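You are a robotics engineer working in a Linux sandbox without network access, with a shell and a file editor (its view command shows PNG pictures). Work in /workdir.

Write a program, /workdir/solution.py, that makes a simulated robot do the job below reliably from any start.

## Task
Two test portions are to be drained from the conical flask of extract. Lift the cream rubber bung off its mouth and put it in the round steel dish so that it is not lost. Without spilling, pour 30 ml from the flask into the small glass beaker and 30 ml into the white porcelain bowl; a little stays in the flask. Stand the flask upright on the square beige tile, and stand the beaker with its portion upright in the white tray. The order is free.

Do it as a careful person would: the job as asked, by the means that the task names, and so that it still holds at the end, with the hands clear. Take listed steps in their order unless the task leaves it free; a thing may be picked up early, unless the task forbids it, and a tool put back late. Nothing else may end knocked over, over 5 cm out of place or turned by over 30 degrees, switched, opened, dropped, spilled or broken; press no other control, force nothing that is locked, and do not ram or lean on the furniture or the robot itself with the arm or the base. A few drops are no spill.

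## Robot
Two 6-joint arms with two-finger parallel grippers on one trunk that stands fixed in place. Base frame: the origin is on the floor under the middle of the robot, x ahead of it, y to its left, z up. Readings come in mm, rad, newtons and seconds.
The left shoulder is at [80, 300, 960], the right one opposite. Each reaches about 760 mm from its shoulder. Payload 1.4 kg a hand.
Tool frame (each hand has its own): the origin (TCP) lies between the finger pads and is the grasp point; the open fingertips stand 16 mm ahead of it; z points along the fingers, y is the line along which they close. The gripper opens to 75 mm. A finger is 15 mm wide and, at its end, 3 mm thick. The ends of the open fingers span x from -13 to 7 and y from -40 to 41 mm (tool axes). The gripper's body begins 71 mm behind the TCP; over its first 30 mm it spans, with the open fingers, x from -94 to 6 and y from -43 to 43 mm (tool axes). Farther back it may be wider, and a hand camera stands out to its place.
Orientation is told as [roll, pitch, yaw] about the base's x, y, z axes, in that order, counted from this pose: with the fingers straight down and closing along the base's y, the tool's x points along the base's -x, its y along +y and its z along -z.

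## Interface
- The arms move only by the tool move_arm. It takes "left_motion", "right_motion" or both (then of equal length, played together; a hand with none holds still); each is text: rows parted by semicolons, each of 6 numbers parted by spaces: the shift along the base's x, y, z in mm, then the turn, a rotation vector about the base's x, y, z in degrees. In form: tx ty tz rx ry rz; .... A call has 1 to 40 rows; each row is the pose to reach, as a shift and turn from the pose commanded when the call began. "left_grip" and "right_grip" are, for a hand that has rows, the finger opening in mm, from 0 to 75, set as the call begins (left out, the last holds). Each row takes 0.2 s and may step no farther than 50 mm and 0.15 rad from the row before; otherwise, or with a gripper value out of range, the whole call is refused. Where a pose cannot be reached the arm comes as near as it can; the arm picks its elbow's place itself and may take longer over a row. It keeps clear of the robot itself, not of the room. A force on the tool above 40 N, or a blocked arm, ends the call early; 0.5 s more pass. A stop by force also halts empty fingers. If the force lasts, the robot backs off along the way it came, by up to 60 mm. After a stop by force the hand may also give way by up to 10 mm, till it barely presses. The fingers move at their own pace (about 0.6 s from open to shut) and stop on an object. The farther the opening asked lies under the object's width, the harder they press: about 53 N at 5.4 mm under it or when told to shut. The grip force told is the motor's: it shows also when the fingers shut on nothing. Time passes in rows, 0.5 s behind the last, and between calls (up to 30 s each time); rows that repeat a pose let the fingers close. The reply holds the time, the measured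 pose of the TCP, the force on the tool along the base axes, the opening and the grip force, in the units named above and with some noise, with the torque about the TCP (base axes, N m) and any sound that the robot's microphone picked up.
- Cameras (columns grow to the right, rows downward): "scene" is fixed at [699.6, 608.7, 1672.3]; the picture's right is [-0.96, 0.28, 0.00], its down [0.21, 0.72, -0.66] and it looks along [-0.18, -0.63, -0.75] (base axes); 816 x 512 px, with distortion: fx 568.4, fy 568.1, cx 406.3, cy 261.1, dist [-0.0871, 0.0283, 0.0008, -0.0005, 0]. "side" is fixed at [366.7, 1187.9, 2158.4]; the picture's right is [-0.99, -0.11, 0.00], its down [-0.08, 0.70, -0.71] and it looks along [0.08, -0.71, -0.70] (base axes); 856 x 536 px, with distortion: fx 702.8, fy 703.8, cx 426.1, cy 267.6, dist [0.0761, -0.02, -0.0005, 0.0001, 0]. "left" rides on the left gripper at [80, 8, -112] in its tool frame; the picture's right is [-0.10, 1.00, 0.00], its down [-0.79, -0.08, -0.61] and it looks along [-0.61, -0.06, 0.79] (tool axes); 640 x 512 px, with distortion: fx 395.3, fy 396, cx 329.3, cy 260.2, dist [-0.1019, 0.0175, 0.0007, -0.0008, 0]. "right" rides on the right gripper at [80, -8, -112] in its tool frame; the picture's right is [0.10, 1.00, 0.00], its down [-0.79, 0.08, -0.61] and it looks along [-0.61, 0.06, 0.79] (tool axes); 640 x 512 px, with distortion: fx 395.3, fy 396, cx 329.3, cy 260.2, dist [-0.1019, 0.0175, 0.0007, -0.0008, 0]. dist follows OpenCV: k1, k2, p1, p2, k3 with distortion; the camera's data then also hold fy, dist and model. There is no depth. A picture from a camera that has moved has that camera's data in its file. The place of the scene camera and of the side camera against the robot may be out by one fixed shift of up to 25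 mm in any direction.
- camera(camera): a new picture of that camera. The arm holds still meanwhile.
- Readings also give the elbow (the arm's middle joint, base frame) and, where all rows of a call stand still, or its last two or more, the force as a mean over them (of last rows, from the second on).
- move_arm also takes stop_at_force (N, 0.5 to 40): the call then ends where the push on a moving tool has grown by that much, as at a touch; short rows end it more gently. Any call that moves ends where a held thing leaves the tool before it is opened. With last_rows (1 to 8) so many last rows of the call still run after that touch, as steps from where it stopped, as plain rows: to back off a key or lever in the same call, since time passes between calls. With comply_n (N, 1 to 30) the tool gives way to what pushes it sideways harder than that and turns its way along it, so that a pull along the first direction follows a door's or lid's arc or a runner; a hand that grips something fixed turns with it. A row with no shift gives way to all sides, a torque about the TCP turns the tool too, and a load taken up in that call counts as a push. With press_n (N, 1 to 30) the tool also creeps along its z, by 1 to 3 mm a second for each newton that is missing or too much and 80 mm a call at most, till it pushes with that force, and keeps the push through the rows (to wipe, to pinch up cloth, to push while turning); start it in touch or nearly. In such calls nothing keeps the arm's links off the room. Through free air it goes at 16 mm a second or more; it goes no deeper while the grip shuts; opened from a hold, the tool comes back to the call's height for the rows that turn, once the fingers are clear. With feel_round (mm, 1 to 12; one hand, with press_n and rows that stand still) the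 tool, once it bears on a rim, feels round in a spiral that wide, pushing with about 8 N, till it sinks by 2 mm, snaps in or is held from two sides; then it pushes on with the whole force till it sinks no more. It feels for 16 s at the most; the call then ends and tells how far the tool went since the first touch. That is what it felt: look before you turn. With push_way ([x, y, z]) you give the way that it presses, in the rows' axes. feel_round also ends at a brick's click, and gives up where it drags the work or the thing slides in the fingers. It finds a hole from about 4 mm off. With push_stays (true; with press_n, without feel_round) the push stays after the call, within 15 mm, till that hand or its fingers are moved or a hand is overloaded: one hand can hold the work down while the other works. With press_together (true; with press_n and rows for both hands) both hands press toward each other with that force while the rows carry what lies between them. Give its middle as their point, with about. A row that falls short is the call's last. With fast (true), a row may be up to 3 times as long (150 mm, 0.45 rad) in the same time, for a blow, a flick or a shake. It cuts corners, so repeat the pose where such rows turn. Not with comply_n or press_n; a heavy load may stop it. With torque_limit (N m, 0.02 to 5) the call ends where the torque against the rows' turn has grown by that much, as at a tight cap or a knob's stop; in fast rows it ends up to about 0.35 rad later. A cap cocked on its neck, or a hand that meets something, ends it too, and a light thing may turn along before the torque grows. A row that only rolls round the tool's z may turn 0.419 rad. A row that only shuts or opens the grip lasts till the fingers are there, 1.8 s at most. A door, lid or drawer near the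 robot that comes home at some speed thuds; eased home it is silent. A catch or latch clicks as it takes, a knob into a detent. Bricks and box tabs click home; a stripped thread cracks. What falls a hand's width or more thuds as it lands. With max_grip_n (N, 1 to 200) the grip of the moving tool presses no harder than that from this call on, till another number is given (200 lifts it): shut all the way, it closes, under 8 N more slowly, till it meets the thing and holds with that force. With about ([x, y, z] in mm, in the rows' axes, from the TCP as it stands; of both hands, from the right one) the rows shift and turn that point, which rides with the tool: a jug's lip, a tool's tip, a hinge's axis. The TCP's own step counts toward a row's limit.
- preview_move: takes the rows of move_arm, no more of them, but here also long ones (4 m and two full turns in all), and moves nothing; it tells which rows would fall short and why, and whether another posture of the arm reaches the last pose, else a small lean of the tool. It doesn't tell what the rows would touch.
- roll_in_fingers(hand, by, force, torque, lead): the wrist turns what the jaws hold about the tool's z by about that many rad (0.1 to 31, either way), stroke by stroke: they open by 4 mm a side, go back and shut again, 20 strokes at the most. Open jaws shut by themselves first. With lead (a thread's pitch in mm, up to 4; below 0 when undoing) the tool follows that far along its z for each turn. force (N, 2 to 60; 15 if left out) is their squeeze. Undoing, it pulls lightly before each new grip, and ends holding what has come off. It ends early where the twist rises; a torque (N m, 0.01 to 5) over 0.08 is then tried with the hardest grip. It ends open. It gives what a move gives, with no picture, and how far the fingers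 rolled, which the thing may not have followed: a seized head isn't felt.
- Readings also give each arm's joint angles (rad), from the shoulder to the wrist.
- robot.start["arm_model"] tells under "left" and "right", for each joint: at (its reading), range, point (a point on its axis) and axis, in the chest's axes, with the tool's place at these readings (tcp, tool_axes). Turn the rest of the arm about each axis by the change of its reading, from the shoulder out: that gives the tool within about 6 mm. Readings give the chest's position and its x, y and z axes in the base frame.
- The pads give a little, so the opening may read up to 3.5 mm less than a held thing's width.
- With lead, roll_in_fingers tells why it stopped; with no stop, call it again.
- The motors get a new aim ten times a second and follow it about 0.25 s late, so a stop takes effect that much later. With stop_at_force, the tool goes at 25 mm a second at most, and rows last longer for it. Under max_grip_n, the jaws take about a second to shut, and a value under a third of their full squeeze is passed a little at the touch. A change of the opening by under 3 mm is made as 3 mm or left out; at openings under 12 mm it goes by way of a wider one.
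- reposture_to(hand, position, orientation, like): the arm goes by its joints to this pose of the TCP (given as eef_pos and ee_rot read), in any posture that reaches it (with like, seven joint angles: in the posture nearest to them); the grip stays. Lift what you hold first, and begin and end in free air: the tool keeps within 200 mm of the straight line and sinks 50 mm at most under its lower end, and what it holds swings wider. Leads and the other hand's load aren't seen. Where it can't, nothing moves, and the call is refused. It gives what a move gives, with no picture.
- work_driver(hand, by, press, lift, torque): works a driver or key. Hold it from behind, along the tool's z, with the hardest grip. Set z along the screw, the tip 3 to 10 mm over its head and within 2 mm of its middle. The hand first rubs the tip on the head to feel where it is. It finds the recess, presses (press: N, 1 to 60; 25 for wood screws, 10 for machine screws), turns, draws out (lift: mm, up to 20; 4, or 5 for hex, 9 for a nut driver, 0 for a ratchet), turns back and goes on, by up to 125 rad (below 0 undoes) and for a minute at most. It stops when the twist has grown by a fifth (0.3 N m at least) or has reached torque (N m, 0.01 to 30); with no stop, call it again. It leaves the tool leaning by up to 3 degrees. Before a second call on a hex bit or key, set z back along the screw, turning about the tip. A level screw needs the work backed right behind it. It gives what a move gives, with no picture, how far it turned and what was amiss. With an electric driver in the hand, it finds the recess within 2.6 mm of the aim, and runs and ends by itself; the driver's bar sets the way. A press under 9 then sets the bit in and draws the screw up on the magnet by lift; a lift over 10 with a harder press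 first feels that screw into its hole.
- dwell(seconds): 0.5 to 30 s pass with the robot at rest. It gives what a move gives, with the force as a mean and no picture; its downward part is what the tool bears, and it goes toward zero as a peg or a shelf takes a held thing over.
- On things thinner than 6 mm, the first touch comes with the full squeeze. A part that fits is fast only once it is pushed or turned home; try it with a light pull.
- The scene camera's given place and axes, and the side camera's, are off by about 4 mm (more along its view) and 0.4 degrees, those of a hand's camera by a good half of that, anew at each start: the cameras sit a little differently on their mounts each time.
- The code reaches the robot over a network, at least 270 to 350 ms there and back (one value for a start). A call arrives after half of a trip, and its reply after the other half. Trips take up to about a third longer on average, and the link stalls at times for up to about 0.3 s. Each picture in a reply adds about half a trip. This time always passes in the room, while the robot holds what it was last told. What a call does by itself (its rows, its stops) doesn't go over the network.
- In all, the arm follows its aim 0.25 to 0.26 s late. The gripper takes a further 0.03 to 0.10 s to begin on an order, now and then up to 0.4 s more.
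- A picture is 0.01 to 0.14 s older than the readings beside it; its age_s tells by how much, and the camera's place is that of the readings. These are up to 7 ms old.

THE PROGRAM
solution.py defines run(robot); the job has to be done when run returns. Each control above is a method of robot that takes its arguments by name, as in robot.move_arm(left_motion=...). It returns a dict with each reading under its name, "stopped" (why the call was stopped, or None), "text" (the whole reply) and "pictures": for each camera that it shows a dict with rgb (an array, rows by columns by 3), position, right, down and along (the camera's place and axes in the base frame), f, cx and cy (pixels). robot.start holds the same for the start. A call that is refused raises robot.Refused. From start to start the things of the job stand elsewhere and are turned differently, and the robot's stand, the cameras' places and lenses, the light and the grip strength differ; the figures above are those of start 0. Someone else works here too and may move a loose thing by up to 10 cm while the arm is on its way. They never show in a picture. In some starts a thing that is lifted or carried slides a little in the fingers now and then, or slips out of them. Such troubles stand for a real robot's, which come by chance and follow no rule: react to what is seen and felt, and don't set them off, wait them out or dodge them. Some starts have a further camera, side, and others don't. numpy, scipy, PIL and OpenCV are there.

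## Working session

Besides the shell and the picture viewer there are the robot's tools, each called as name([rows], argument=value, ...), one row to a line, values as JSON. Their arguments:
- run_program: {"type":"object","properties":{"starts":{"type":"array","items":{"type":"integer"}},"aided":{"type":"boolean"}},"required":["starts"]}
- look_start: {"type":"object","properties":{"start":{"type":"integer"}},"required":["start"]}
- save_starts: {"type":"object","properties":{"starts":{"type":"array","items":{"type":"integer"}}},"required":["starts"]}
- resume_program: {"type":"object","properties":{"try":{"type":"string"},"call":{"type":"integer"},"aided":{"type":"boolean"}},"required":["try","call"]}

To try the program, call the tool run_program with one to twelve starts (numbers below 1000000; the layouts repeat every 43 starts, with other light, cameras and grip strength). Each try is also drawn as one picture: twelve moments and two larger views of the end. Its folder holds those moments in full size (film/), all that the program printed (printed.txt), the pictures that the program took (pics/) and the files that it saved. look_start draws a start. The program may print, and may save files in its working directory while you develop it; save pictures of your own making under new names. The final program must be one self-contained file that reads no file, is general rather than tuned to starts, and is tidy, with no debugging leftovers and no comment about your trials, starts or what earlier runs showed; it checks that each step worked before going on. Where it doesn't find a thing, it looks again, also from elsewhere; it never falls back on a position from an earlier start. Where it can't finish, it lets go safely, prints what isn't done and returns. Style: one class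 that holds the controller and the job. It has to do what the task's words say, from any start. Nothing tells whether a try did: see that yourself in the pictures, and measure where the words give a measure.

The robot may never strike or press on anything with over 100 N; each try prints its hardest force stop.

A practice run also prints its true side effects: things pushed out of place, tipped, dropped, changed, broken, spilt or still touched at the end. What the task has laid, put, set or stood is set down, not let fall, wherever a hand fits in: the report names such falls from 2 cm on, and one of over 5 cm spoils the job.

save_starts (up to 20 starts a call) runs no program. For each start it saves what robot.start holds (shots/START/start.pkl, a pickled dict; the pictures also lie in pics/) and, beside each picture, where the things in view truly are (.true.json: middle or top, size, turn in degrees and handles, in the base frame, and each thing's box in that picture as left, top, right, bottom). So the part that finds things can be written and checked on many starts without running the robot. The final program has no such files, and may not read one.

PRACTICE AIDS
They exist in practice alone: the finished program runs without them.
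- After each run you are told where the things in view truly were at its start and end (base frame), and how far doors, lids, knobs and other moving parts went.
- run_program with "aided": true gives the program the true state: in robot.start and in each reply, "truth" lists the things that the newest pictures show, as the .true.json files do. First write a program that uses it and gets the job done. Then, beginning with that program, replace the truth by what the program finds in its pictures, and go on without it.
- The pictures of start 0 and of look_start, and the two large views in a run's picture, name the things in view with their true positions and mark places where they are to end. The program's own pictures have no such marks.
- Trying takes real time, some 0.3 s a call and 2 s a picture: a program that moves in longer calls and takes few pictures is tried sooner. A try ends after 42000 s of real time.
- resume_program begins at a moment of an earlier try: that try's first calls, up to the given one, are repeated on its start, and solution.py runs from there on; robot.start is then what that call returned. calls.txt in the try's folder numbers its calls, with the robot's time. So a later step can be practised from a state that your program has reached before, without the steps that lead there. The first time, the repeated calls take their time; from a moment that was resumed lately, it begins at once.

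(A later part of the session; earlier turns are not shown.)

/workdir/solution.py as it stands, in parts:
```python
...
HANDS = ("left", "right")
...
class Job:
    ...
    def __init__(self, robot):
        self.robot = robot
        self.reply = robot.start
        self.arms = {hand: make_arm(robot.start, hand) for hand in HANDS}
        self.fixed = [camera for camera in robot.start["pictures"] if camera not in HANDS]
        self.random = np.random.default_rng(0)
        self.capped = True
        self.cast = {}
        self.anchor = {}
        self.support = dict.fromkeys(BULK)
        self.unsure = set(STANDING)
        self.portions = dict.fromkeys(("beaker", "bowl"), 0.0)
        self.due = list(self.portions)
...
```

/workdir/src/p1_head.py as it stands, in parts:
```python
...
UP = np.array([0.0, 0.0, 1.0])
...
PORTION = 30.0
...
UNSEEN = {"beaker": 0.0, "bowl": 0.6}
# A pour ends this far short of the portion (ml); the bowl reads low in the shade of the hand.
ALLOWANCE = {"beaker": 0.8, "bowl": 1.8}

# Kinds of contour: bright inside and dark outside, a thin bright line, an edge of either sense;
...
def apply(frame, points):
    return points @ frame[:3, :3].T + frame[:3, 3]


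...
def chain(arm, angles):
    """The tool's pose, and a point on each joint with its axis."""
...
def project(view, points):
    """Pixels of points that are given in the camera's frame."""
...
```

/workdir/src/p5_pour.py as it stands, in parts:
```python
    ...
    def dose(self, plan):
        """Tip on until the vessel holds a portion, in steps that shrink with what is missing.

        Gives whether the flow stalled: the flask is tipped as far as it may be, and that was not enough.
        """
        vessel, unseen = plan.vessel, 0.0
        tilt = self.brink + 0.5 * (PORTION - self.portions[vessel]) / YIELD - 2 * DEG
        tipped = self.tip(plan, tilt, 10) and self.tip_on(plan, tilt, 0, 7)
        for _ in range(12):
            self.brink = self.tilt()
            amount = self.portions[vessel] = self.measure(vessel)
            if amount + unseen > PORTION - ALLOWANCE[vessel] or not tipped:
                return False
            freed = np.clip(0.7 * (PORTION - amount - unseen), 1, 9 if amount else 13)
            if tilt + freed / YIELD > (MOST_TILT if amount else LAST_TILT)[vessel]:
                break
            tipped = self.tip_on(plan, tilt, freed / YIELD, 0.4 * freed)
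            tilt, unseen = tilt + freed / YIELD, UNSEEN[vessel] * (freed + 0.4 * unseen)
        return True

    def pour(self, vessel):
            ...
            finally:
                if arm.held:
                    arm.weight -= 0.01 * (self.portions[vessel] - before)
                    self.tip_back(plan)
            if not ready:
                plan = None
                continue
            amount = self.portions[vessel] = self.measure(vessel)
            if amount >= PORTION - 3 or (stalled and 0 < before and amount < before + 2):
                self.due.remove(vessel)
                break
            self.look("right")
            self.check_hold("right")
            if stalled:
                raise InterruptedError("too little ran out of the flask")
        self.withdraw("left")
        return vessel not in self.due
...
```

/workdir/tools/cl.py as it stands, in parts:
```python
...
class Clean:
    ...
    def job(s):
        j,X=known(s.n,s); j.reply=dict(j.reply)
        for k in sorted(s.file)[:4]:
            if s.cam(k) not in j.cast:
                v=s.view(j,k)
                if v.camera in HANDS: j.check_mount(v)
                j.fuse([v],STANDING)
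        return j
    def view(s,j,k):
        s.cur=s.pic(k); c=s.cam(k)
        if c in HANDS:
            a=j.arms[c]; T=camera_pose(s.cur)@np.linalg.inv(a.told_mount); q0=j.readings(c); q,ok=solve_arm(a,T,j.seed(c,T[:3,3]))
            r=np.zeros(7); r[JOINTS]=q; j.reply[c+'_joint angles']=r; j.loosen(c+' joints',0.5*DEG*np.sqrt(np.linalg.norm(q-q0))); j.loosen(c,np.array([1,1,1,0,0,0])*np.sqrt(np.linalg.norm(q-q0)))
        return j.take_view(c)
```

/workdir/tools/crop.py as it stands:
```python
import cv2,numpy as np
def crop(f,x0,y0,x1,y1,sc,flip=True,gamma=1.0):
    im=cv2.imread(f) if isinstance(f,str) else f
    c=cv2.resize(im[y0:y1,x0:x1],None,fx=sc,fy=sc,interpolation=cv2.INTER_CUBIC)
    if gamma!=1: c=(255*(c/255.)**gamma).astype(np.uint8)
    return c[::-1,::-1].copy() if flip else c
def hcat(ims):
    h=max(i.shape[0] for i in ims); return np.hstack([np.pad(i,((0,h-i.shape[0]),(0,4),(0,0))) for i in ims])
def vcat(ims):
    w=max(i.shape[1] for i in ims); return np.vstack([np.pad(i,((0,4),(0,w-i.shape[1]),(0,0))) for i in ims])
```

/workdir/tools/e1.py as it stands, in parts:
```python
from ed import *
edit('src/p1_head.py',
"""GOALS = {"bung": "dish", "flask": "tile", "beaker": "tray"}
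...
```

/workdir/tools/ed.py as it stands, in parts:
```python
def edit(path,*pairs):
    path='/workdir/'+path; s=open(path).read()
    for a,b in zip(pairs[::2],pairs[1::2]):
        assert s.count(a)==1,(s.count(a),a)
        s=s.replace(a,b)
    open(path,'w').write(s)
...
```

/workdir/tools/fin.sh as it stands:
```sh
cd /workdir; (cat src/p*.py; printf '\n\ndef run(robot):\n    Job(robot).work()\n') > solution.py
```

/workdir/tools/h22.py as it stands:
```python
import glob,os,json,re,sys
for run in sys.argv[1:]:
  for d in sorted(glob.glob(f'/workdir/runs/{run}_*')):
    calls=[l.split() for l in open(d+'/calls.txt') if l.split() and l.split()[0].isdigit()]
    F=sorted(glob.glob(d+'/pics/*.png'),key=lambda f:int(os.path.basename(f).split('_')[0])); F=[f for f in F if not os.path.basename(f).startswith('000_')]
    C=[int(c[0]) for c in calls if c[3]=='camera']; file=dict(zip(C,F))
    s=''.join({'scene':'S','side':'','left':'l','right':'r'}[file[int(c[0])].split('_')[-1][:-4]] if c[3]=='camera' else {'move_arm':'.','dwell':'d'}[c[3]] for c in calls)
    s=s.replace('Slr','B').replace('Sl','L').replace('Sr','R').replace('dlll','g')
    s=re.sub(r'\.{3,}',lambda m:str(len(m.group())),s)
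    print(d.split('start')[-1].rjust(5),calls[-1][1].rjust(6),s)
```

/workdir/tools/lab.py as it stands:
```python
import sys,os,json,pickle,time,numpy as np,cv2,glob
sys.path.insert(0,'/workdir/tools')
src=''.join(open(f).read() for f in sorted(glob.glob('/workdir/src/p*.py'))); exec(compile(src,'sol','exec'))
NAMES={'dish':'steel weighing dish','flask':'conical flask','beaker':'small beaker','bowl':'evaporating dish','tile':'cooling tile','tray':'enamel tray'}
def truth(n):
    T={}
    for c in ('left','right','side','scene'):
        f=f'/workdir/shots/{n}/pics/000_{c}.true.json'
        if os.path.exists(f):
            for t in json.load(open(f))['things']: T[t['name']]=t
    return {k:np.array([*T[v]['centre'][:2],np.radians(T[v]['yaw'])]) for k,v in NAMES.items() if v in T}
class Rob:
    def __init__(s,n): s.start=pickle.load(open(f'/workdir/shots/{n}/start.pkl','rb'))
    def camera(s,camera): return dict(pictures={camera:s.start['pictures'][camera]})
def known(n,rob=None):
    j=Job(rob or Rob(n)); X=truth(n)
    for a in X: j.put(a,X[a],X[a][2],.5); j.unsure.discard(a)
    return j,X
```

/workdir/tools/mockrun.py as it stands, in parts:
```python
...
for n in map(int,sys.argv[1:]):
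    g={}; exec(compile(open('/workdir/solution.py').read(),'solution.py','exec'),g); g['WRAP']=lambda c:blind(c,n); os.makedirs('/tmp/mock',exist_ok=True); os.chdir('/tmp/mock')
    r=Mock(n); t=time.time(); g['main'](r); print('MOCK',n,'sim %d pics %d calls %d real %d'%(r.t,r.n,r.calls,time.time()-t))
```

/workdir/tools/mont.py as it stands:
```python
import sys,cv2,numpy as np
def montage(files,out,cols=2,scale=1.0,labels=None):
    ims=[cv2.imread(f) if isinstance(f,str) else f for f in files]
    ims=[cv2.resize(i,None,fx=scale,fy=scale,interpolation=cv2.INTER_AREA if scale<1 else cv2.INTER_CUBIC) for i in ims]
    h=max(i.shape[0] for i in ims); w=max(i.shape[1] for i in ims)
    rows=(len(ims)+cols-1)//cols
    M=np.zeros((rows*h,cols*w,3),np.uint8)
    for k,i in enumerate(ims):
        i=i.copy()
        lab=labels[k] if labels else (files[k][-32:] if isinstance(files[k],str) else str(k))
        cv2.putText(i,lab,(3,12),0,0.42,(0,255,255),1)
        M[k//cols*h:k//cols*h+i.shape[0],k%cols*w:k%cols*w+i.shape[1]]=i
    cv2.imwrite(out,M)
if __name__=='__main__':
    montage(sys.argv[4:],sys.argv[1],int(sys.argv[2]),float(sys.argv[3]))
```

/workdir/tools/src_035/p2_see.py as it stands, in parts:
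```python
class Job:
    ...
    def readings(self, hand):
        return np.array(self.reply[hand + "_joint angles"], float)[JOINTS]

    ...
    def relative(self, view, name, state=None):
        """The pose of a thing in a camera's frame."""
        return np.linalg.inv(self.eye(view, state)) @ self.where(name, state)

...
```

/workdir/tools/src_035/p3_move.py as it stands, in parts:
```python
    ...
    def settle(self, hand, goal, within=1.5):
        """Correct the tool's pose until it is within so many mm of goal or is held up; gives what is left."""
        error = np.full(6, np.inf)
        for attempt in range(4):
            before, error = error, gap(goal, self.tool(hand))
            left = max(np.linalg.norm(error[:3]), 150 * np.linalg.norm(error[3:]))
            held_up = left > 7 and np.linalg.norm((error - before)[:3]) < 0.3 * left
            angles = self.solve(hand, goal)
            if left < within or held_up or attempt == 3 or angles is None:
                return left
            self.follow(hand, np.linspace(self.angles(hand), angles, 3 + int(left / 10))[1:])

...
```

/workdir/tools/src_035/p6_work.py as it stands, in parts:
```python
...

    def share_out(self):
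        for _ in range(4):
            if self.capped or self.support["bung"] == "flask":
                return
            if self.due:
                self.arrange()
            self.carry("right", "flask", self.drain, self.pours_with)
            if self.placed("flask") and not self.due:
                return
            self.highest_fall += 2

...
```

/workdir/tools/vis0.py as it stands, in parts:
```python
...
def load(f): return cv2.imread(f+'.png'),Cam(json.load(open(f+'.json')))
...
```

```bash
cd /workdir/tools && export OMP_NUM_THREADS=1 OPENBLAS_NUM_THREADS=1 && python - <<'EOF'
from ed import *
edit('src/p3_move.py',
'''        """Correct the tool's pose until it is within so many mm of goal or is held up; gives what is left."""
        error = np.full(6, np.inf)
        for attempt in range(4):
''','''        """Correct the tool's pose until it is about so many mm from goal or is held up; gives what is left."""
        error = np.full(6, np.inf)
        for tolerance in within * np.array([1, 1, 1, 2, 2, np.inf]):
''',
'if left < within or held_up or attempt == 3 or angles is None:','if left < tolerance or held_up or angles is None:')
EOF
(python m1.py $(seq 0 21) > /tmp/a.txt 2>&1 & python m1.py $(seq 22 42) > /tmp/b.txt 2>&1; wait); cat /tmp/a.txt /tmp/b.txt | grep -c "done, with"; cat /tmp/a.txt /tmp/b.txt | grep -v "done, with" | cut -c1-300; python m12.py 0,no 3,bowl 7,late 9,dry | cut -c1-900
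```

```text
29
 3 Rbu>dish arr1s (109,6,10) be(60,25,8|d349 e38 f0.09) bo(40,55,6|d349 e47 f0.09) Rfl>[684, -25] arr0s (108,5,18) bo(50,55,7|d319 e48 f0.06) Rfl>[685, -24] arr0s (108,5,18) bo(50,55,7|d319 e48 f0.06) Rfl>[685, -24] arr0s (108,5,18) bo(50,55,7|d319 e48 f0.06) Rfl>[685, -23] Lbe>tray not done: the fl
 4 Rbu>dish arr1s (108,5,26) be(40,55,7|d379 e37 f0.12) bo(40,55,6|d379 e36 f0.27) Rfl>[668, -67] arr0s (108,5,26) bo(40,55,6|d379 e36 f0.27) Rfl>[671, -66] arr0s (108,5,26) bo(40,55,6|d379 e35 f0.27) Rfl>[675, -64] arr0s (108,5,26) bo(40,55,6|d379 e36 f0.27) Rfl>[678, -63] Lbe>tray not done: the fl
 9 Rbu>dish arr0s (108,5,18) be(40,40,6|d349 e37 f0.09) bo(50,55,7|d319 e47 f0.06) Rfl>[698, 53] arr0s (108,5,18) bo(50,55,7|d319 e47 f0.06) Rfl>[698, 54] arr0s (108,5,18) bo(50,55,6|d319 e47 f0.06) Rfl>[697, 55] arr0s (108,5,18) bo(50,55,6|d319 e47 f0.06) Rfl>[701, 57] Lbe>tray not done: the flask 
12 Lbu>dish Lbe>[530, 85] (108,5,18) Lfl>[732, 9] arr9s (109,6,10) be(40,40,6|d349 e37 f0.09) bo(50,55,8|d379 e47 f0.12) Rfl>[733, 9] arr0s (109,6,10) bo(50,55,8|d379 e47 f0.12) Rfl>[736, 11] arr0s (109,6,10) bo(50,55,8|d379 e47 f0.12) Rfl>[740, 13] arr0s (109,6,10) bo(50,55,7|d379 e47 f0.12) Rfl>[7
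13 (114,11.5,5) Rfl>[744, 0] arr19s Rbu>dish arr2s (116,8,3) be(40,40,7|d349 e37 f0.09) bo(60,25,8|d349 e41 f0.19) Rfl>[749, 2] arr0s (109,6,10) bo(60,40,8|d319 e41 f0.16) Rfl>[753, 4] arr0s (109,6,10) bo(60,40,8|d319 e41 f0.16) Rfl>[756, 6] arr0s (109,6,10) bo(60,40,8|d319 e41 f0.16) Rfl>[762, 8] L
18 Rbu>dish arr0s (108,5,18) be(60,12,10|d349 e37 f0.09) bo(50,40,7|d349 e47 f0.09) Rfl>[681, 33] arr0s (108,5,18) bo(50,40,7|d349 e47 f0.09) Rfl>[688, 36] arr0s (108,5,18) bo(50,40,7|d349 e47 f0.09) Rfl>[693, 38] arr0s (108,5,18) bo(50,40,7|d349 e47 f0.09) Rfl>[693, 37] Lbe>tray not done: the flask
20 Rbu>dish arr0s (108,5,18) be(60,25,10|d349 e37 f0.09) bo(50,55,7|d319 e47 f0.06) Rfl>[716, -6] arr0s (108,5,18) bo(50,55,7|d319 e47 f0.06) Rfl>[719, -5] arr0s (108,5,18) bo(50,55,6|d319 e47 f0.06) Rfl>[721, -4] arr0s (108,5,18) bo(50,55,6|d319 e47 f0.06) Rfl>[724, -3] Lbe>tray not done: the flask
21 Rbu>dish arr0s (108,5,26) be(40,40,7|d419 e37 f0.16) bo(50,55,10|d349 e35 f0.24) Rfl>[701, -63] arr0s (108,5,26) bo(50,55,10|d349 e35 f0.24) Rfl>[705, -62] arr0s (108,5,26) bo(50,55,10|d349 e35 f0.24) Rfl>[705, -61] arr0s (108,5,26) bo(50,55,10|d349 e35 f0.24) Rfl>[706, -61] Lbe>tray not done: th
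25 Lbe>[705, 60] (116,8,3) Lfl>[735, -42] arr18s Rbu>dish arr1s (116,8,3) be(70,12,10|d349 e33 f0.14) bo(40,55,6|d349 e47 f0.09) Rfl>[740, -40] arr0s (108,5,18) bo(50,55,7|d349 e47 f0.09) Rfl>[743, -39] arr0s (108,5,18) bo(50,55,7|d349 e47 f0.09) Rfl>[742, -39] arr0s (108,5,18) bo(50,55,6|d319 e47 f
27 Rbu>dish arr0s (108,5,26) be(40,55,7|d349 e37 f0.09) bo(50,40,10|d349 e41 f0.19) Rfl>[646, -74] arr0s (108,5,26) bo(50,40,10|d349 e41 f0.19) Rfl>[650, -73] arr0s (108,5,26) bo(50,40,10|d349 e41 f0.19) Rfl>[653, -71] arr0s (108,5,26) bo(50,40,10|d349 e41 f0.19) Rfl>[656, -70] Lbe>tray not done: th
28 (108,5,18) Lfl>[708, 9] arr5s Rbu>dish arr0s (108,5,26) be(50,40,10|d379 e37 f0.12) bo(40,55,6|d379 e35 f0.27) Rfl>[707, 9] arr0s (108,5,26) bo(40,55,6|d379 e35 f0.27) Rfl>[708, 9] arr0s (108,5,26) bo(40,55,6|d379 e35 f0.27) Rfl>[709, 10] arr0s (108,5,26) bo(40,55,6|d379 e35 f0.27) Rfl>[711, 11] 
29 Rbu>dish arr0s (108,5,18) be(40,40,6|d349 e33 f0.14) bo(50,55,7|d349 e47 f0.09) Rfl>[714, -81] arr0s (108,5,18) bo(50,55,7|d349 e47 f0.09) Rfl>[715, -81] arr0s (108,5,18) bo(50,55,7|d349 e47 f0.09) Rfl>[715, -81] arr0s (108,5,18) bo(50,55,6|d349 e48 f0.09) Rfl>[717, -81] Lbe>tray not done: the fl
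32 Rbu>dish arr0s (109,6,10) be(50,40,6|d349 e37 f0.09) bo(50,40,8|d379 e47 f0.12) Rfl>[714, 59] arr0s (109,6,10) bo(50,40,8|d379 e47 f0.12) Rfl>[718, 60] arr0s (109,6,10) bo(50,40,7|d379 e47 f0.12) Rfl>[722, 62] arr0s (109,6,10) bo(50,40,7|d379 e47 f0.12) Rfl>[726, 65] Lbe>tray not done: the flask 
36 Rbu>dish arr0s (108,5,26) be(40,40,7|d419 e38 f0.16) bo(50,55,10|d349 e47 f0.09) Rfl>[662, 33] arr0s (108,5,26) bo(50,55,10|d349 e47 f0.09) Rfl>[666, 35] arr0s (108,5,18) bo(50,55,7|d319 e47 f0.06) Rfl>[666, 35] arr0s (108,5,18) bo(50,55,7|d319 e47 f0.06) Rfl>[668, 36] Lbe>tray not done: the flas
0,no PICK bung PICK flask 88.7:0ml(14,9) 90.9:9ml(13,9) 93.1:20ml(13,9) 94.2:26ml(12,10) 94.7:29ml(12,9) 95.0:30ml(12,9) R30 95.8:4ml(18,8) 97.3:12ml(18,8) 98.9:19ml(17,8) 99.4:22ml(17,8) 99.9:25ml(17,7) 100.3:27ml(17,8) R27 98.9:27ml(17,8) 99.3:27ml(17,7) 99.5:27ml(17,7) 99.8:27ml(17,7) 100.1:27ml(16,7) 100.3:27ml(16,7) 100.6:28ml(17,7) R28 PICK beaker done, with 30 ml in the beaker and 28 ml in the bowl

3,bowl PICK bung PICK flask 88.7:0ml(14,9) 90.9:10ml(13,8) 93.1:20ml(13,9) 94.3:27ml(12,10) 94.7:29ml(12,10) 94.9:30ml(12,10) R30 95.7:0ml(18,9) 97.8:0ml(17,8) 100.0:0ml(17,7) 102.1:0ml(16,6) R0 PICK flask 96.9:10ml(18,8) 98.6:18ml(18,8) 99.3:22ml(18,8) 99.8:25ml(18,8) 100.2:27ml(18,8) R27 99.1:27ml(18,8) 99.5:27ml(17,7) 99.7:27ml(17,7) 100.0:27ml(17,8) 100.2:27ml(17,7) 100.5:28ml(17,6) R28 PICK beaker too little ran out of the flask; taking it anew
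done, with 30 ml in the beaker and 28 ml in the bowl

7,late PICK bung PICK flask 88.8:0ml(14,11) 90.8:9ml(13,11) 93.1:21ml(12,11) 94.3:21ml(12,12) 95.4:21ml(12,10) 96.6:21ml(12,10) 97.7:21ml(11,9) 98.8:21ml(11,10) 100.0:21ml(11,10) 101.1:21ml(10,11) 102.3:21ml(10,10) 103.4:21ml(10,11) R21 PICK flask 93.7:23ml(12,10) 94.5:27ml(12,10) 94.9:29ml(12,10) R29 95.9:5ml(18,12) 97.4:13ml(18,13) 98.9:20ml(18,13) 99.4:23ml(17,12) 99.9:25ml(17,12) 100.2:27ml(17,12) R27 99.0:27ml(17,12) 99.4:27ml(17,12) 99.6:27ml(17,12) 99.9:27ml(17,11) 100.1:27ml(17,12) 100.3:27ml(17,11) R27 PICK beaker too little ran out of the flask; taking it anew
done, with 29 ml in the beaker and 27 ml in the bowl

9,dry PICK bung PICK flask 88.7:0ml(14,7) 90.8:9ml(13,7) 92.9:20ml(12,8) 94.1:26ml(12,8) 94.7:29ml(12,7) 94.9:30ml(12,7) R30 95.7:4ml(18,10) 97.3:12ml(17,10) 98.9:20ml(17,9) 99.3:22ml(17,8) 99.9:25ml(17,7) 100.2:25ml(17,8) 100.6:25ml(17,7) 100.9:25ml(17,7) 101.3:25ml(17,7) 101.7:25ml(17,7) 102.0:25ml(16,7) 102.3:25ml(16,7) R25 PICK flask 99.2:25ml(18,7) 99.8:25ml(18,7) 100.1:25ml(17,7) 100.5:25ml(18,7) 100.8:25ml(17,7) 101.2:25ml(17,7) 101.5:25ml(17,7) 101.9:25ml(17,6) 102.2:25ml(17,7) 102.6:25ml(17,6) 102.9:25ml(17,6) 103.3:25ml(17,7) R25 PICK beaker too little ran out of the flask; taking it anew
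not done: the bowl holds 25 ml
```

```bash
cd /workdir/tools && grep -n "gauge" -A6 mock.py | head -30; ls ../view/gauge*; python - <<'EOF'
import pickle,numpy as np,glob
for r in ('029','031','033','035'):
    try: D=pickle.load(open(f'/workdir/view/gauge{r}.pkl','rb'))
    except Exception as e: print(r,e); continue
    for w in sorted({d['name'] for d in D}):
        L=[d for d in D if d['name']==w and d['ves']=='bowl']
        print(w.ljust(16),' '.join(('R' if L[i].get('rest') else '')+'%.1f'%np.median([d['old'] for d in L[i:i+3]]) for i in range(0,len(L),3)))
EOF
```

```text
39:        def gauge(s,v):
40-            s.out=max(getattr(s,'out',0),(s.tilt()/DEG-89.5)*5); s.got=getattr(s,'got',{}); s.got[v]=s.out-sum(x for k,x in s.got.items() if k!=v); return s.got[v]*(s.got[v]>(14 if v=='beaker' else 2))
41-        def bare(s,*a): return True
42-        def survey(s):
43-            for h in HANDS: assert s.travel(h,s.rest_pose(h))
44-            for a in X: s.put(a,X[a],X[a][2],.5); s.unsure.discard(a)
45-    return B
../view/gauge.pkl
../view/gauge027.pkl
../view/gauge029.pkl
../view/gauge031.pkl
../view/gauge033.pkl
../view/gauge035.pkl
029_start10613   15.3 8.2 19.4 25.3 28.6 34.7 R31.9
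029_start13192   0.0 10.0 22.2 30.2 34.0 R34.1
029_start13519   8.9 17.5 29.6 R28.8
029_start14957   0.0 0.0 11.8 20.5 30.1 R32.8
029_start20583   0.0 8.7 13.5 23.9 32.2 R32.8
029_start24494   0.0 5.0 13.5 21.8 28.6 35.5 R35.4
029_start27499   0.0 7.0 17.8 24.1 29.9 R32.0
029_start38793   0.0 11.2 15.0 20.1 23.8 29.8 R33.4
029_start50021   11.4 19.6 26.0 27.8 32.2 R33.2
029_start60220   0.0 0.0 9.5 19.4 32.3 R33.5
029_start68796   7.0 11.6 19.8 31.1 R32.2
029_start68854   0.0 6.3 17.5 29.5 R30.7
031_start12928   9.6 12.0 21.7 28.0 R29.6
031_start20661   0.0 1.7 12.0 23.0 27.6 R27.0
031_start25292   10.1 17.6 26.4 31.1 R31.5
031_start27804   16.7 29.1 R25.6 28.0 R25.4 29.1 R27.8
031_start43764   0.0 6.7 16.6 26.9 R28.1
031_start43849   0.0 17.1 22.7 32.4 R29.9
031_start44852   0.0 7.2 19.5 26.5 29.6 R30.4
031_start5523    4.8 10.7 18.1 23.4 30.5 R31.1
031_start66135   4.1 10.7 21.8 28.8 R30.3
031_start68874   0.0 3.7 8.8 17.2 28.2 R30.1
031_start83218   9.6 16.4 25.4 26.8 31.9 R33.0
033_start27276   6.7 11.4 19.9 25.2 33.3 R35.7
033_start3501    0.0 4.7 15.0 24.9 31.6 R33.8
033_start3707    0.0 3.2 10.7 19.5 28.4 R30.4
033_start39253   0.0 5.7 17.3 26.5 33.7 R31.5
033_start65978   0.0 4.8 11.3 21.5 28.0 R29.4
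033_start72551   0.0 0.0 0.0 6.6 13.1 22.0 30.3 R32.0
033_start72713   7.3 15.1 24.0 30.6 R30.1
033_start74679   8.3 10.3 19.1 31.4 R31.5
033_start74954   5.1 10.1 19.8 27.6 R29.7
033_start7755    0.0 2.3 9.2 19.3 31.1 R29.7
033_start80285   0.0 12.9 17.2 25.8 28.2 R31.8
033_start88352   0.0 0.0 10.9 22.0 28.9 R29.4
035_start14815   R0.0 14.9 21.7 26.0 26.2 29.9 R31.3
035_start37299   R3.2 13.2 20.1 27.5 R30.4
035_start4645    R5.6 14.2 21.1 25.1 28.3 R30.6
035_start52301   R0.0 7.1 15.2 22.7 25.9 31.0 R31.4
035_start59867   R10.8 9.1 19.2 23.9 27.9 R32.6
035_start63843   R0.0 10.3 18.5 27.7 R29.6
035_start68971   R0.0 3.3 4.8 17.7 21.2 28.8 R30.5
035_start69133   R0.0 8.9 14.0 23.2 25.8 25.5 35.6 R33.5
035_start71134   R2.4 12.3 20.2 29.9 R31.5
035_start9412    R0.0 13.5 21.0 25.8 30.6 R32.3
```

```bash
cd /workdir/tools && export OMP_NUM_THREADS=1 OPENBLAS_NUM_THREADS=1 && python - <<'EOF'
from ed import *
edit('src/p5_pour.py',
'''            if amount + unseen > PORTION - ALLOWANCE[vessel] or not tipped:
                return False
            freed = np.clip(0.7 * (PORTION - amount - unseen), 1, 9 if amount else 13)
''','''            missing = PORTION - READS_LOW[vessel] - amount
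            if missing - 0.7 * unseen < 0.8 or not tipped:
                return False
            freed = np.clip(0.7 * (missing - unseen), 1, 9 if amount else 13)
''',
'if amount >= PORTION - 3 or (stalled','if amount >= PORTION - (4 if before > PORTION - 6 else 3) or (stalled')
edit('src/p1_head.py','''# A pour ends this far short of the portion (ml); the bowl reads low in the shade of the hand.
ALLOWANCE = {"beaker": 0.8, "bowl": 1.8}
''','''# How much too little (ml) is read off a vessel while the pouring hand is over it.
READS_LOW = {"beaker": 0.0, "bowl": 1.0}
''')
edit('src/p6_work.py','''    def share_out(self):
        for _ in range(4):
            if self.capped or self.support["bung"] == "flask":
                return
''','''    def share_out(self):
        """Pour the portions and stand the flask on the tile; the last tries are for the tile alone."""
        for tried in range(6):
            if self.capped or self.support["bung"] == "flask":
                return
            if tried > 3:
                self.due.clear()
''')
EOF
awk 'length>120{print FILENAME": "FNR}' ../src/*.py
(python m1.py $(seq 0 21) > /tmp/a.txt 2>&1 & python m1.py $(seq 22 42) > /tmp/b.txt 2>&1; wait); cat /tmp/a.txt /tmp/b.txt | grep -c "done, with"; cat /tmp/a.txt /tmp/b.txt | grep -v "done, with" | cut -c1-300;  cat /tmp/a.txt /tmp/b.txt | grep -o "done, with.*bowl" | sort | uniq -c; python m12.py 0,no 3,bowl 7,late 9,dry | cut -c1-900
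```

```text
../src/p5_pour.py: 216
43
      5 done, with 29 ml in the beaker and 28 ml in the bowl
     38 done, with 30 ml in the beaker and 28 ml in the bowl
0,no PICK bung PICK flask 88.7:0ml(14,9) 90.9:9ml(13,9) 93.1:20ml(13,9) 94.2:26ml(12,10) 94.7:29ml(12,9) 95.0:30ml(12,9) R30 95.8:4ml(18,8) 97.3:12ml(18,8) 98.8:19ml(17,8) 99.3:21ml(17,8) 99.8:24ml(17,8) 100.1:26ml(17,7) 100.3:27ml(17,7) 100.5:28ml(17,7) R28 PICK beaker done, with 30 ml in the beaker and 28 ml in the bowl

3,bowl PICK bung PICK flask 88.7:0ml(14,9) 90.9:10ml(13,8) 93.1:20ml(13,9) 94.3:27ml(12,10) 94.7:29ml(12,10) 94.9:30ml(12,10) R30 95.7:0ml(18,9) 97.8:0ml(17,8) 100.0:0ml(17,7) 102.1:0ml(16,6) R0 PICK flask 96.9:10ml(18,8) 98.6:18ml(18,8) 99.2:22ml(18,8) 99.7:24ml(18,8) 100.0:25ml(17,7) 100.3:27ml(17,7) 100.4:28ml(18,7) R28 PICK beaker too little ran out of the flask; taking it anew
done, with 30 ml in the beaker and 28 ml in the bowl

7,late PICK bung PICK flask 88.8:0ml(14,11) 90.8:9ml(13,11) 93.1:21ml(12,11) 94.3:21ml(12,12) 95.4:21ml(12,10) 96.6:21ml(12,10) 97.7:21ml(11,9) 98.8:21ml(11,10) 100.0:21ml(11,10) 101.1:21ml(10,11) 102.3:21ml(10,10) 103.4:21ml(10,11) R21 PICK flask 93.7:23ml(12,10) 94.5:27ml(12,10) 94.9:29ml(12,10) R29 95.9:5ml(18,12) 97.4:13ml(18,13) 98.7:19ml(18,12) 99.2:22ml(18,13) 99.7:24ml(18,12) 100.0:26ml(17,12) 100.2:27ml(17,11) 100.4:28ml(18,12) R28 PICK beaker too little ran out of the flask; taking it anew
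done, with 29 ml in the beaker and 28 ml in the bowl

9,dry PICK bung PICK flask 88.7:0ml(14,7) 90.8:9ml(13,7) 92.9:20ml(12,8) 94.1:26ml(12,8) 94.7:29ml(12,7) 94.9:30ml(12,7) R30 95.7:4ml(18,10) 97.3:12ml(17,10) 98.7:19ml(17,9) 99.2:22ml(17,8) 99.8:24ml(17,8) 100.1:25ml(17,7) 100.3:25ml(17,7) 100.6:25ml(17,7) 100.8:25ml(17,7) 101.2:25ml(17,7) 101.4:25ml(17,7) 101.7:25ml(16,7) R25 PICK flask 99.3:25ml(18,8) 99.7:25ml(18,7) 99.9:25ml(17,7) 100.2:25ml(18,7) 100.5:25ml(18,7) 100.8:25ml(17,8) 101.0:25ml(17,7) 101.3:25ml(17,6) 101.6:25ml(17,7) 101.9:25ml(17,7) 102.2:25ml(17,6) 102.4:25ml(17,6) R25 PICK beaker too little ran out of the flask; taking it anew
not done: the bowl holds 25 ml
```

```bash
cd /workdir/tools && python - <<'EOF'
from ed import *
edit('src/p5_pour.py','if amount >= PORTION - (4 if before > PORTION - 6 else 3) or (stalled','if amount >= PORTION - 3 or (stalled')
EOF
awk 'length>120{print FILENAME": "FNR}' ../src/*.py; bash fin.sh; cd ..; diff tools/solution_035.py solution.py; python - <<'EOF'
s=open('/workdir/solution.py').read()
a='if camera not in HANDS]'
assert s.count(a)==1
open('/workdir/solution.py','w').write(s.replace(a,'if camera == "scene"]'))
EOF
python -c "import solution"
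```

```text
81a82,83
> # How much too little (ml) is read off a vessel while the pouring hand is over it.
> READS_LOW = {"beaker": 0.0, "bowl": 1.0}
1106c1108
<         """Correct the tool's pose until it is within so many mm of goal or is held up; gives what is left."""
---
>         """Correct the tool's pose until it is about so many mm from goal or is held up; gives what is left."""
1108c1110
<         for attempt in range(4):
---
>         for tolerance in within * np.array([1, 1, 1, 2, 2, np.inf]):
1113c1115
<             if left < within or held_up or attempt == 3 or angles is None:
---
>             if left < tolerance or held_up or angles is None:
1222c1224,1227
<         """Look; whether a thing is seen where it stood or, if a hand covers it, at least nowhere else."""
---
>         """Look; whether a thing is seen where it stood or, if a hand covers it, at least nowhere else.
> 
>         One picture that shows it plainly will do, since something may stand before the other cameras.
>         """
1224c1229,1230
<         shows = name is None or covered or self.presence(views, name)[0] > GONE
---
>         shows = (name is None or covered or self.presence(views, name)[0] > GONE
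>                  or any(self.presence([view], name)[0] > SEEN[name] for view in views))
1412c1418
<         if self.stays(support, hand):
---
>         if self.stays(support, *HANDS, covered=True):
1711c1717,1718
<             if amount + 0.7 * unseen > PORTION - 0.8 or not tipped:
---
>             missing = PORTION - READS_LOW[vessel] - amount
>             if missing - 0.7 * unseen < 0.8 or not tipped:
1713c1720
<             freed = np.clip(0.7 * (PORTION - amount - unseen), 1, 9 if amount else 13)
---
>             freed = np.clip(0.7 * (missing - unseen), 1, 9 if amount else 13)
1883c1890,1891
<         for _ in range(4):
---
>         """Pour the portions and stand the flask on the tile; the last tries are for the tile alone."""
>         for tried in range(6):
1885a1894,1895
>             if tried > 3:
>                 self.due.clear()
```

run_program(starts=[37299,10613,3707,72551])

```text
start 37299: the program ran to its end; ended at 574 s after 319 calls; force stops 0; side effects: none; picture: runs/037_start37299/film.png
truly, at the start (base frame, mm): rubber bung middle [676.0, 32.0, 939.0], turned -30.0 degrees; steel weighing dish middle [503.0, -188.0, 805.0], turned -99.0 degrees; conical flask middle [677.0, 31.0, 857.0], turned -30.0 degrees; small beaker middle [555.0, 165.0, 824.0], turned -180.0 degrees; evaporating dish middle [531.0, 29.0, 805.0], turned -20.0 degrees; cooling tile middle [711.0, -129.0, 794.0], turned -79.0 degrees; enamel tray middle [728.0, 240.0, 799.0], turned -87.0 degrees; moisture analyser power switch middle [676.0, 440.0, 833.0], turned to -0.0 degrees (shut 0.0, open 24.0); moisture analyser stop key middle [697.0, 445.0, 865.0], slid to -0.0 (shut 0.0, open 3.0); moisture analyser start key middle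 [720.0, 445.0, 865.0], slid to -0.0 (shut 0.0, open 3.0); weighing left drawer middle [625.0, 377.0, 576.0], slid to 0.0 (shut 0.0, open 360.0)
truly, at the end (base frame, mm): rubber bung middle [494.0, -192.0, 805.0], turned -42.0 degrees; steel weighing dish middle [503.0, -188.0, 805.0], turned -100.0 degrees; conical flask middle [713.0, -131.0, 869.0], turned -42.0 degrees; small beaker middle [733.0, 240.0, 828.0], turned -170.0 degrees; evaporating dish middle [531.0, 29.0, 805.0], turned -20.0 degrees; cooling tile middle [711.0, -129.0, 794.0], turned -79.0 degrees; enamel tray middle [728.0, 240.0, 799.0], turned -87.0 degrees; moisture analyser power switch middle [676.0, 440.0, 833.0], turned to -0.0 degrees (shut 0.0, open 24.0); moisture analyser stop key middle [697.0, 445.0, 865.0], slid to -0.0 (shut 0.0, open 3.0); moisture analyser start key middle [720.0, 445.0, 865.0], slid to -0.0 (shut 0.0, open 3.0)
truly, parts that move: moisture analyser power switch turns from 0 (shut) to 24 (open) degrees: -0 at the start, -0 to -0 on the way, -0 at the end; moisture analyser stop key slides from 0 (shut) to 3 (open) mm: -0 at the start, -0 to -0 on the way, -0 at the end; moisture analyser start key slides from 0 (shut) to 3 (open) mm: -0 at the start, -0 to -0 on the way, -0 at the end; weighing left drawer slides from 0 (shut) to 360 (open) mm: 0 at the start, 0 to 0 on the way, 0 at the end; weighing right drawer slides from 0 (shut) to 360 (open) mm: 0 at the start, 0 to 0 on the way, 0 at the end; moisture analyser lid turns from 0 (shut) to 85 (open) degrees: -0 at the start, -0 to -0 on the way, -0 at the end
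done, with 29 ml in the beaker and 30 ml in the bowl

start 10613: the program ran to its end; ended at 138 s after 67 calls; force stops 0; side effects: flask is still touched; picture: runs/037_start10613/film.png
truly, at the start (base frame, mm): rubber bung middle [750.0, 52.0, 939.0], turned -8.0 degrees; steel weighing dish middle [535.0, -204.0, 805.0], turned 48.0 degrees; conical flask middle [751.0, 52.0, 857.0], turned -8.0 degrees; small beaker middle [646.0, 106.0, 824.0], turned 127.0 degrees; evaporating dish middle [623.0, -14.0, 805.0], turned 12.0 degrees; cooling tile middle [727.0, -180.0, 794.0], turned 167.0 degrees; enamel tray middle [595.0, 298.0, 799.0], turned 94.0 degrees; moisture analyser power switch middle [726.0, 390.0, 833.0], turned to -0.0 degrees (shut 0.0, open 24.0); moisture analyser stop key middle [747.0, 395.0, 865.0], slid to -0.0 (shut 0.0, open 3.0); moisture analyser start key middle [770.0, 395.0, 865.0], slid to -0.0 (shut 0.0, open 3.0); weighing left drawer middle [675.0, 327.0, 576.0], slid to 0.0 (shut 0.0, open 360.0)
truly, at the end (base frame, mm): rubber bung middle [742.0, 54.0, 965.0], turned -9.0 degrees; steel weighing dish middle [535.0, -204.0, 805.0], turned 48.0 degrees; conical flask middle [740.0, 54.0, 883.0], turned -8.0 degrees; small beaker middle [549.0, 86.0, 824.0], turned 122.0 degrees; evaporating dish middle [623.0, -14.0, 805.0], turned 12.0 degrees; cooling tile middle [727.0, -180.0, 794.0], turned 167.0 degrees; enamel tray middle [595.0, 298.0, 799.0], turned 94.0 degrees; moisture analyser stop key middle [747.0, 395.0, 865.0], slid to -0.0 (shut 0.0, open 3.0); moisture analyser start key middle [770.0, 395.0, 865.0], slid to -0.0 (shut 0.0, open 3.0); field soil clod middle [1051.0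, 150.0, 797.0], turned 0.0 degrees; moisture analyser power switch middle [726.0, 390.0, 833.0], turned to -0.0 degrees (shut 0.0, open 24.0); weighing right drawer middle [675.0, -68.0, 576.0], slid to 0.0 (shut 0.0, open 360.0); clipboard middle [1050.0, -120.0, 797.0], turned -86.0 degrees; moisture analyser lid middle [907.0, 450.0, 913.0], turned to -0.0 degrees (shut 0.0, open 85.0); moisture analyser middle [895.0, 450.0, 858.0], turned -90.0 degrees; weighing left drawer middle [675.0, 327.0, 576.0], slid to 0.0 (shut 0.0, open 360.0)
truly, parts that move: moisture analyser power switch turns from 0 (shut) to 24 (open) degrees: -0 at the start, -0 to -0 on the way, -0 at the end; moisture analyser stop key slides from 0 (shut) to 3 (open) mm: -0 at the start, -0 to -0 on the way, -0 at the end; moisture analyser start key slides from 0 (shut) to 3 (open) mm: -0 at the start, -0 to -0 on the way, -0 at the end; weighing left drawer slides from 0 (shut) to 360 (open) mm: 0 at the start, 0 to 0 on the way, 0 at the end; weighing right drawer slides from 0 (shut) to 360 (open) mm: 0 at the start, 0 to 0 on the way, 0 at the end; moisture analyser lid turns from 0 (shut) to 85 (open) degrees: -0 at the start, -0 to -0 on the way, -0 at the end
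the flask slid in the fingers; taking it anew
given up: found no way to set the flask down
not done: the bung is not in its place on the dish; the flask is not in its place on the tile; the beaker is not in its place on the tray; the beaker holds 0 ml; the bowl holds 0 ml

start 3707: the program ran to its end; ended at 398 s after 204 calls; force stops 0; side effects: none; picture: runs/037_start3707/film.png
truly, at the start (base frame, mm): rubber bung middle [698.0, 53.0, 939.0], turned -168.0 degrees; steel weighing dish middle [481.0, -177.0, 805.0], turned 0.0 degrees; conical flask middle [697.0, 53.0, 857.0], turned -168.0 degrees; small beaker middle [500.0, 82.0, 824.0], turned 159.0 degrees; evaporating dish middle [483.0, -51.0, 805.0], turned 142.0 degrees; cooling tile middle [655.0, -112.0, 794.0], turned -76.0 degrees; enamel tray middle [637.0, 225.0, 799.0], turned 180.0 degrees; moisture analyser power switch middle [676.0, 390.0, 833.0], turned to -0.0 degrees (shut 0.0, open 24.0); moisture analyser stop key middle [697.0, 395.0, 865.0], slid to -0.0 (shut 0.0, open 3.0); moisture analyser start key middle [720.0, 395.0, 865.0], slid to -0.0 (shut 0.0, open 3.0); weighing left drawer middle [625.0, 327.0, 576.0], slid to 0.0 (shut 0.0, open 360.0)
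truly, at the end (base frame, mm): rubber bung middle [470.0, -180.0, 805.0], turned 177.0 degrees; steel weighing dish middle [482.0, -177.0, 805.0], turned 0.0 degrees; conical flask middle [656.0, -114.0, 869.0], turned -180.0 degrees; small beaker middle [641.0, 225.0, 828.0], turned 179.0 degrees; evaporating dish middle [483.0, -51.0, 805.0], turned 142.0 degrees; cooling tile middle [655.0, -112.0, 794.0], turned -76.0 degrees; enamel tray middle [637.0, 225.0, 799.0], turned 180.0 degrees; moisture analyser power switch middle [676.0, 390.0, 833.0], turned to -0.0 degrees (shut 0.0, open 24.0); moisture analyser stop key middle [697.0, 395.0, 865.0], slid to -0.0 (shut 0.0, open 3.0); moisture analyser start key middle [720.0, 395.0, 865.0], slid to -0.0 (shut 0.0, open 3.0)
truly, parts that move: moisture analyser power switch turns from 0 (shut) to 24 (open) degrees: -0 at the start, -0 to -0 on the way, -0 at the end; moisture analyser stop key slides from 0 (shut) to 3 (open) mm: -0 at the start, -0 to -0 on the way, -0 at the end; moisture analyser start key slides from 0 (shut) to 3 (open) mm: -0 at the start, -0 to -0 on the way, -0 at the end; weighing left drawer slides from 0 (shut) to 360 (open) mm: 0 at the start, 0 to 0 on the way, 0 at the end; weighing right drawer slides from 0 (shut) to 360 (open) mm: 0 at the start, 0 to 0 on the way, 0 at the end; moisture analyser lid turns from 0 (shut) to 85 (open) degrees: -0 at the start, -0 to -0 on the way, -0 at the end
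done, with 30 ml in the beaker and 29 ml in the bowl

start 72551: the program ran to its end; ended at 360 s after 206 calls; force stops 0; side effects: none; picture: runs/037_start72551/film.png
truly, at the start (base frame, mm): rubber bung middle [719.0, -12.0, 939.0], turned 121.0 degrees; steel weighing dish middle [495.0, -141.0, 805.0], turned 29.0 degrees; conical flask middle [718.0, -11.0, 857.0], turned 121.0 degrees; small beaker middle [490.0, 69.0, 824.0], turned -93.0 degrees; evaporating dish middle [510.0, -30.0, 805.0], turned 0.0 degrees; cooling tile middle [672.0, -194.0, 794.0], turned 173.0 degrees; enamel tray middle [558.0, 302.0, 799.0], turned 99.0 degrees; moisture analyser power switch middle [676.0, 390.0, 833.0], turned to -0.0 degrees (shut 0.0, open 24.0); moisture analyser stop key middle [697.0, 395.0, 865.0], slid to -0.0 (shut 0.0, open 3.0); moisture analyser start key middle [720.0, 395.0, 865.0], slid to -0.0 (shut 0.0, open 3.0); weighing left drawer middle [625.0, 327.0, 576.0], slid to 0.0 (shut 0.0, open 360.0); weighing right drawer middle [625.0, -68.0, 576.0], slid to 0.0 (shut 0.0, open 360.0)
truly, at the end (base frame, mm): rubber bung middle [492.0, -141.0, 805.0], turned 118.0 degrees; steel weighing dish middle [497.0, -141.0, 805.0], turned 29.0 degrees; conical flask middle [673.0, -199.0, 869.0], turned 101.0 degrees; small beaker middle [555.0, 300.0, 828.0], turned -70.0 degrees; evaporating dish middle [510.0, -30.0, 805.0], turned 0.0 degrees; cooling tile middle [672.0, -194.0, 794.0], turned 173.0 degrees; enamel tray middle [558.0, 302.0, 799.0], turned 99.0 degrees; moisture analyser power switch middle [676.0, 390.0, 833.0], turned to -0.0 degrees (shut 0.0, open 24.0); moisture analyser stop key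 middle [697.0, 395.0, 865.0], slid to -0.0 (shut 0.0, open 3.0); moisture analyser start key middle [720.0, 395.0, 865.0], slid to -0.0 (shut 0.0, open 3.0)
truly, parts that move: moisture analyser power switch turns from 0 (shut) to 24 (open) degrees: -0 at the start, -0 to -0 on the way, -0 at the end; moisture analyser stop key slides from 0 (shut) to 3 (open) mm: -0 at the start, -0 to -0 on the way, -0 at the end; moisture analyser start key slides from 0 (shut) to 3 (open) mm: -0 at the start, -0 to -0 on the way, -0 at the end; weighing left drawer slides from 0 (shut) to 360 (open) mm: 0 at the start, 0 to 0 on the way, 0 at the end; weighing right drawer slides from 0 (shut) to 360 (open) mm: 0 at the start, 0 to 0 on the way, 0 at the end; moisture analyser lid turns from 0 (shut) to 85 (open) degrees: -0 at the start, -0 to -0 on the way, -0 at the end
done, with 28 ml in the beaker and 31 ml in the bowl
```

```bash
cd /workdir/tools && bash fin.sh && export OMP_NUM_THREADS=1 OPENBLAS_NUM_THREADS=1 && python h22.py 037; python h22.py 029 | grep 10613; sed -n 36,70p ../runs/037_start10613/calls.txt | tr '\n' ';'; cat > h45.py <<'EOF'
from cl import *
run,n,a,b=sys.argv[1],int(sys.argv[2]),int(sys.argv[3]),int(sys.argv[4])
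c=Clean(run,n); j=c.job(); ims=[];labs=[]
np.set_printoptions(suppress=True,linewidth=200)
for k in sorted(c.file):
    if a<=k<=b:
        cam=c.cam(k); v=c.view(j,k)
        if cam in HANDS:
            T=chain(j.arms[cam],j.readings(cam))[0]
            print(k,cam,T[:3,3].round(1),'dip %.1f head %.1f roll %.1f'%(np.degrees(-np.arcsin(T[2,2])),np.degrees(np.arctan2(T[1,2],T[0,2])),np.degrees(np.arcsin(T[2,1]))),j.readings(cam).round(3))
            ims.append(v.rgb[...,::-1][::-1,::-1].copy())
        else:
            px=project(v,apply(j.relative(v,'flask'),UP*60)); ims.append(cv2.resize(cv2.getRectSubPix(v.rgb[...,::-1].copy(),(240,192),tuple(map(float,px))),(640,512),interpolation=cv2.INTER_CUBIC))
        labs.append(str(k)+cam)
montage(ims,'/workdir/view/a.png',4,.5,labs)
EOF
python h45.py 037 10613 40 70
```

```text
10613  137.2 ..BB.L.L.L.L3L.B.B5L.B.L.L.L.L3LBB
 3707  397.7 ..B.R.R.R.R4R.B.R8R.R.R.R.R6R.B.B.B.B..g.g.g.g.g..g..B.B.B.B..g.g.g.g..g..B.B5R..L.L.L.L4L.B.B6L.
37299  574.0 ..B.R.R.R.R3R.B.R7R.R.R..B.R.R..B.R.R..B.R.R..B.R.R.R..B.R.R..B.R.R..B.R.R..B.R.R.R..B.R.R.R.R3R.B.B.B.B..g.g.g.g.g..g..B.B.B.B..g.g.g.g.g.g.g..g..B.B4R..L.L.L.L6L.B.B5L.
72551  360.0 ..B.R.R.R.R6R.B.R7R.R.R.R.R7R.B.B.B.B..g.g.g.g..g..B.B.B.B..g.g.g.g.g..g..B.B7R..L.L.L.L3L.B.B5L.
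10613  701.5 ..B..B..BB.L.L.L.L6L.B.L7L.B.L.L.L.L5L.B.L5L.B.L.L.L.L3L.B.L6L..R.R.R.R5R.B.R7R.R.R.R.R6R.B.B.B.B.g.g.g.g..g..B.B.B.B.g.g.g.g.g.g..g..B.R7R..L.L.L.L6L.B.L5L.
36 75.8 s move_arm;37 79.5 s move_arm;38 82.2 s move_arm;39 82.6 s camera;40 83.1 s camera;41 88.0 s move_arm;42 90.5 s camera;43 91.1 s camera;44 91.6 s camera;45 103.2 s move_arm;46 103.5 s camera;47 104.1 s camera;48 108.8 s move_arm;49 109.1 s camera;50 109.7 s camera;51 113.9 s move_arm;52 114.3 s camera;53 114.8 s camera;54 118.2 s move_arm;55 118.6 s camera;56 119.1 s camera;57 122.6 s move_arm;58 124.2 s move_arm;59 127.5 s move_arm;60 127.9 s camera;61 128.5 s camera;62 131.6 s camera;63 132.2 s camera;64 132.8 s camera;65 136.2 s camera;66 136.7 s camera;67 137.2 s camera;40 left [467.3 119.1 928.2] dip 60.3 head -22.6 roll -0.8 [0.418 0.376 1.622 0.625 1.582 0.049]
43 left [ 321.1  284.6 1014.5] dip 55.3 head -21.3 roll -2.3 [-0.042 -0.396  2.067  0.904  1.34  -0.276]
44 right [ 329.7 -284.6 1022.8] dip 51.9 head 20.0 roll 0.0 [-0.038 -0.416  2.07   0.86   1.336 -0.31 ]
47 left [608.9  98.9 961. ] dip 53.0 head -19.0 roll -1.0 [0.351 0.917 0.659 0.919 1.583 0.045]
50 left [701.5  89.3 912.8] dip 13.2 head -34.3 roll -3.6 [ 0.233  0.929  1.318 -0.43   1.215 -0.023]
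53 left [741.6  67.6 891.4] dip 13.1 head -33.7 roll -3.1 [ 0.256  1.165  0.948 -0.301  1.248 -0.023]
56 left [756.2  54.4 889.4] dip 13.3 head -33.9 roll -3.0 [ 0.271  1.286  0.707 -0.177  1.26  -0.023]
61 left [748.   59.  916.8] dip 14.9 head -34.1 roll -3.5 [ 0.267  1.194  0.757 -0.107  1.255 -0.023]
63 left [748.   59.  916.8] dip 14.9 head -34.1 roll -3.5 [ 0.267  1.194  0.757 -0.107  1.255 -0.023]
64 right [ 329.7 -284.7 1022.8] dip 51.9 head 20.0 roll 0.0 [-0.038 -0.416  2.07   0.86   1.336 -0.31 ]
66 left [748.   59.  916.8] dip 14.9 head -34.1 roll -3.5 [ 0.267  1.194  0.757 -0.107  1.255 -0.023]
67 right [ 329.7 -284.7 1022.8] dip 51.9 head 20.0 roll 0.0 [-0.038 -0.416  2.07   0.86   1.336 -0.31 ]
```

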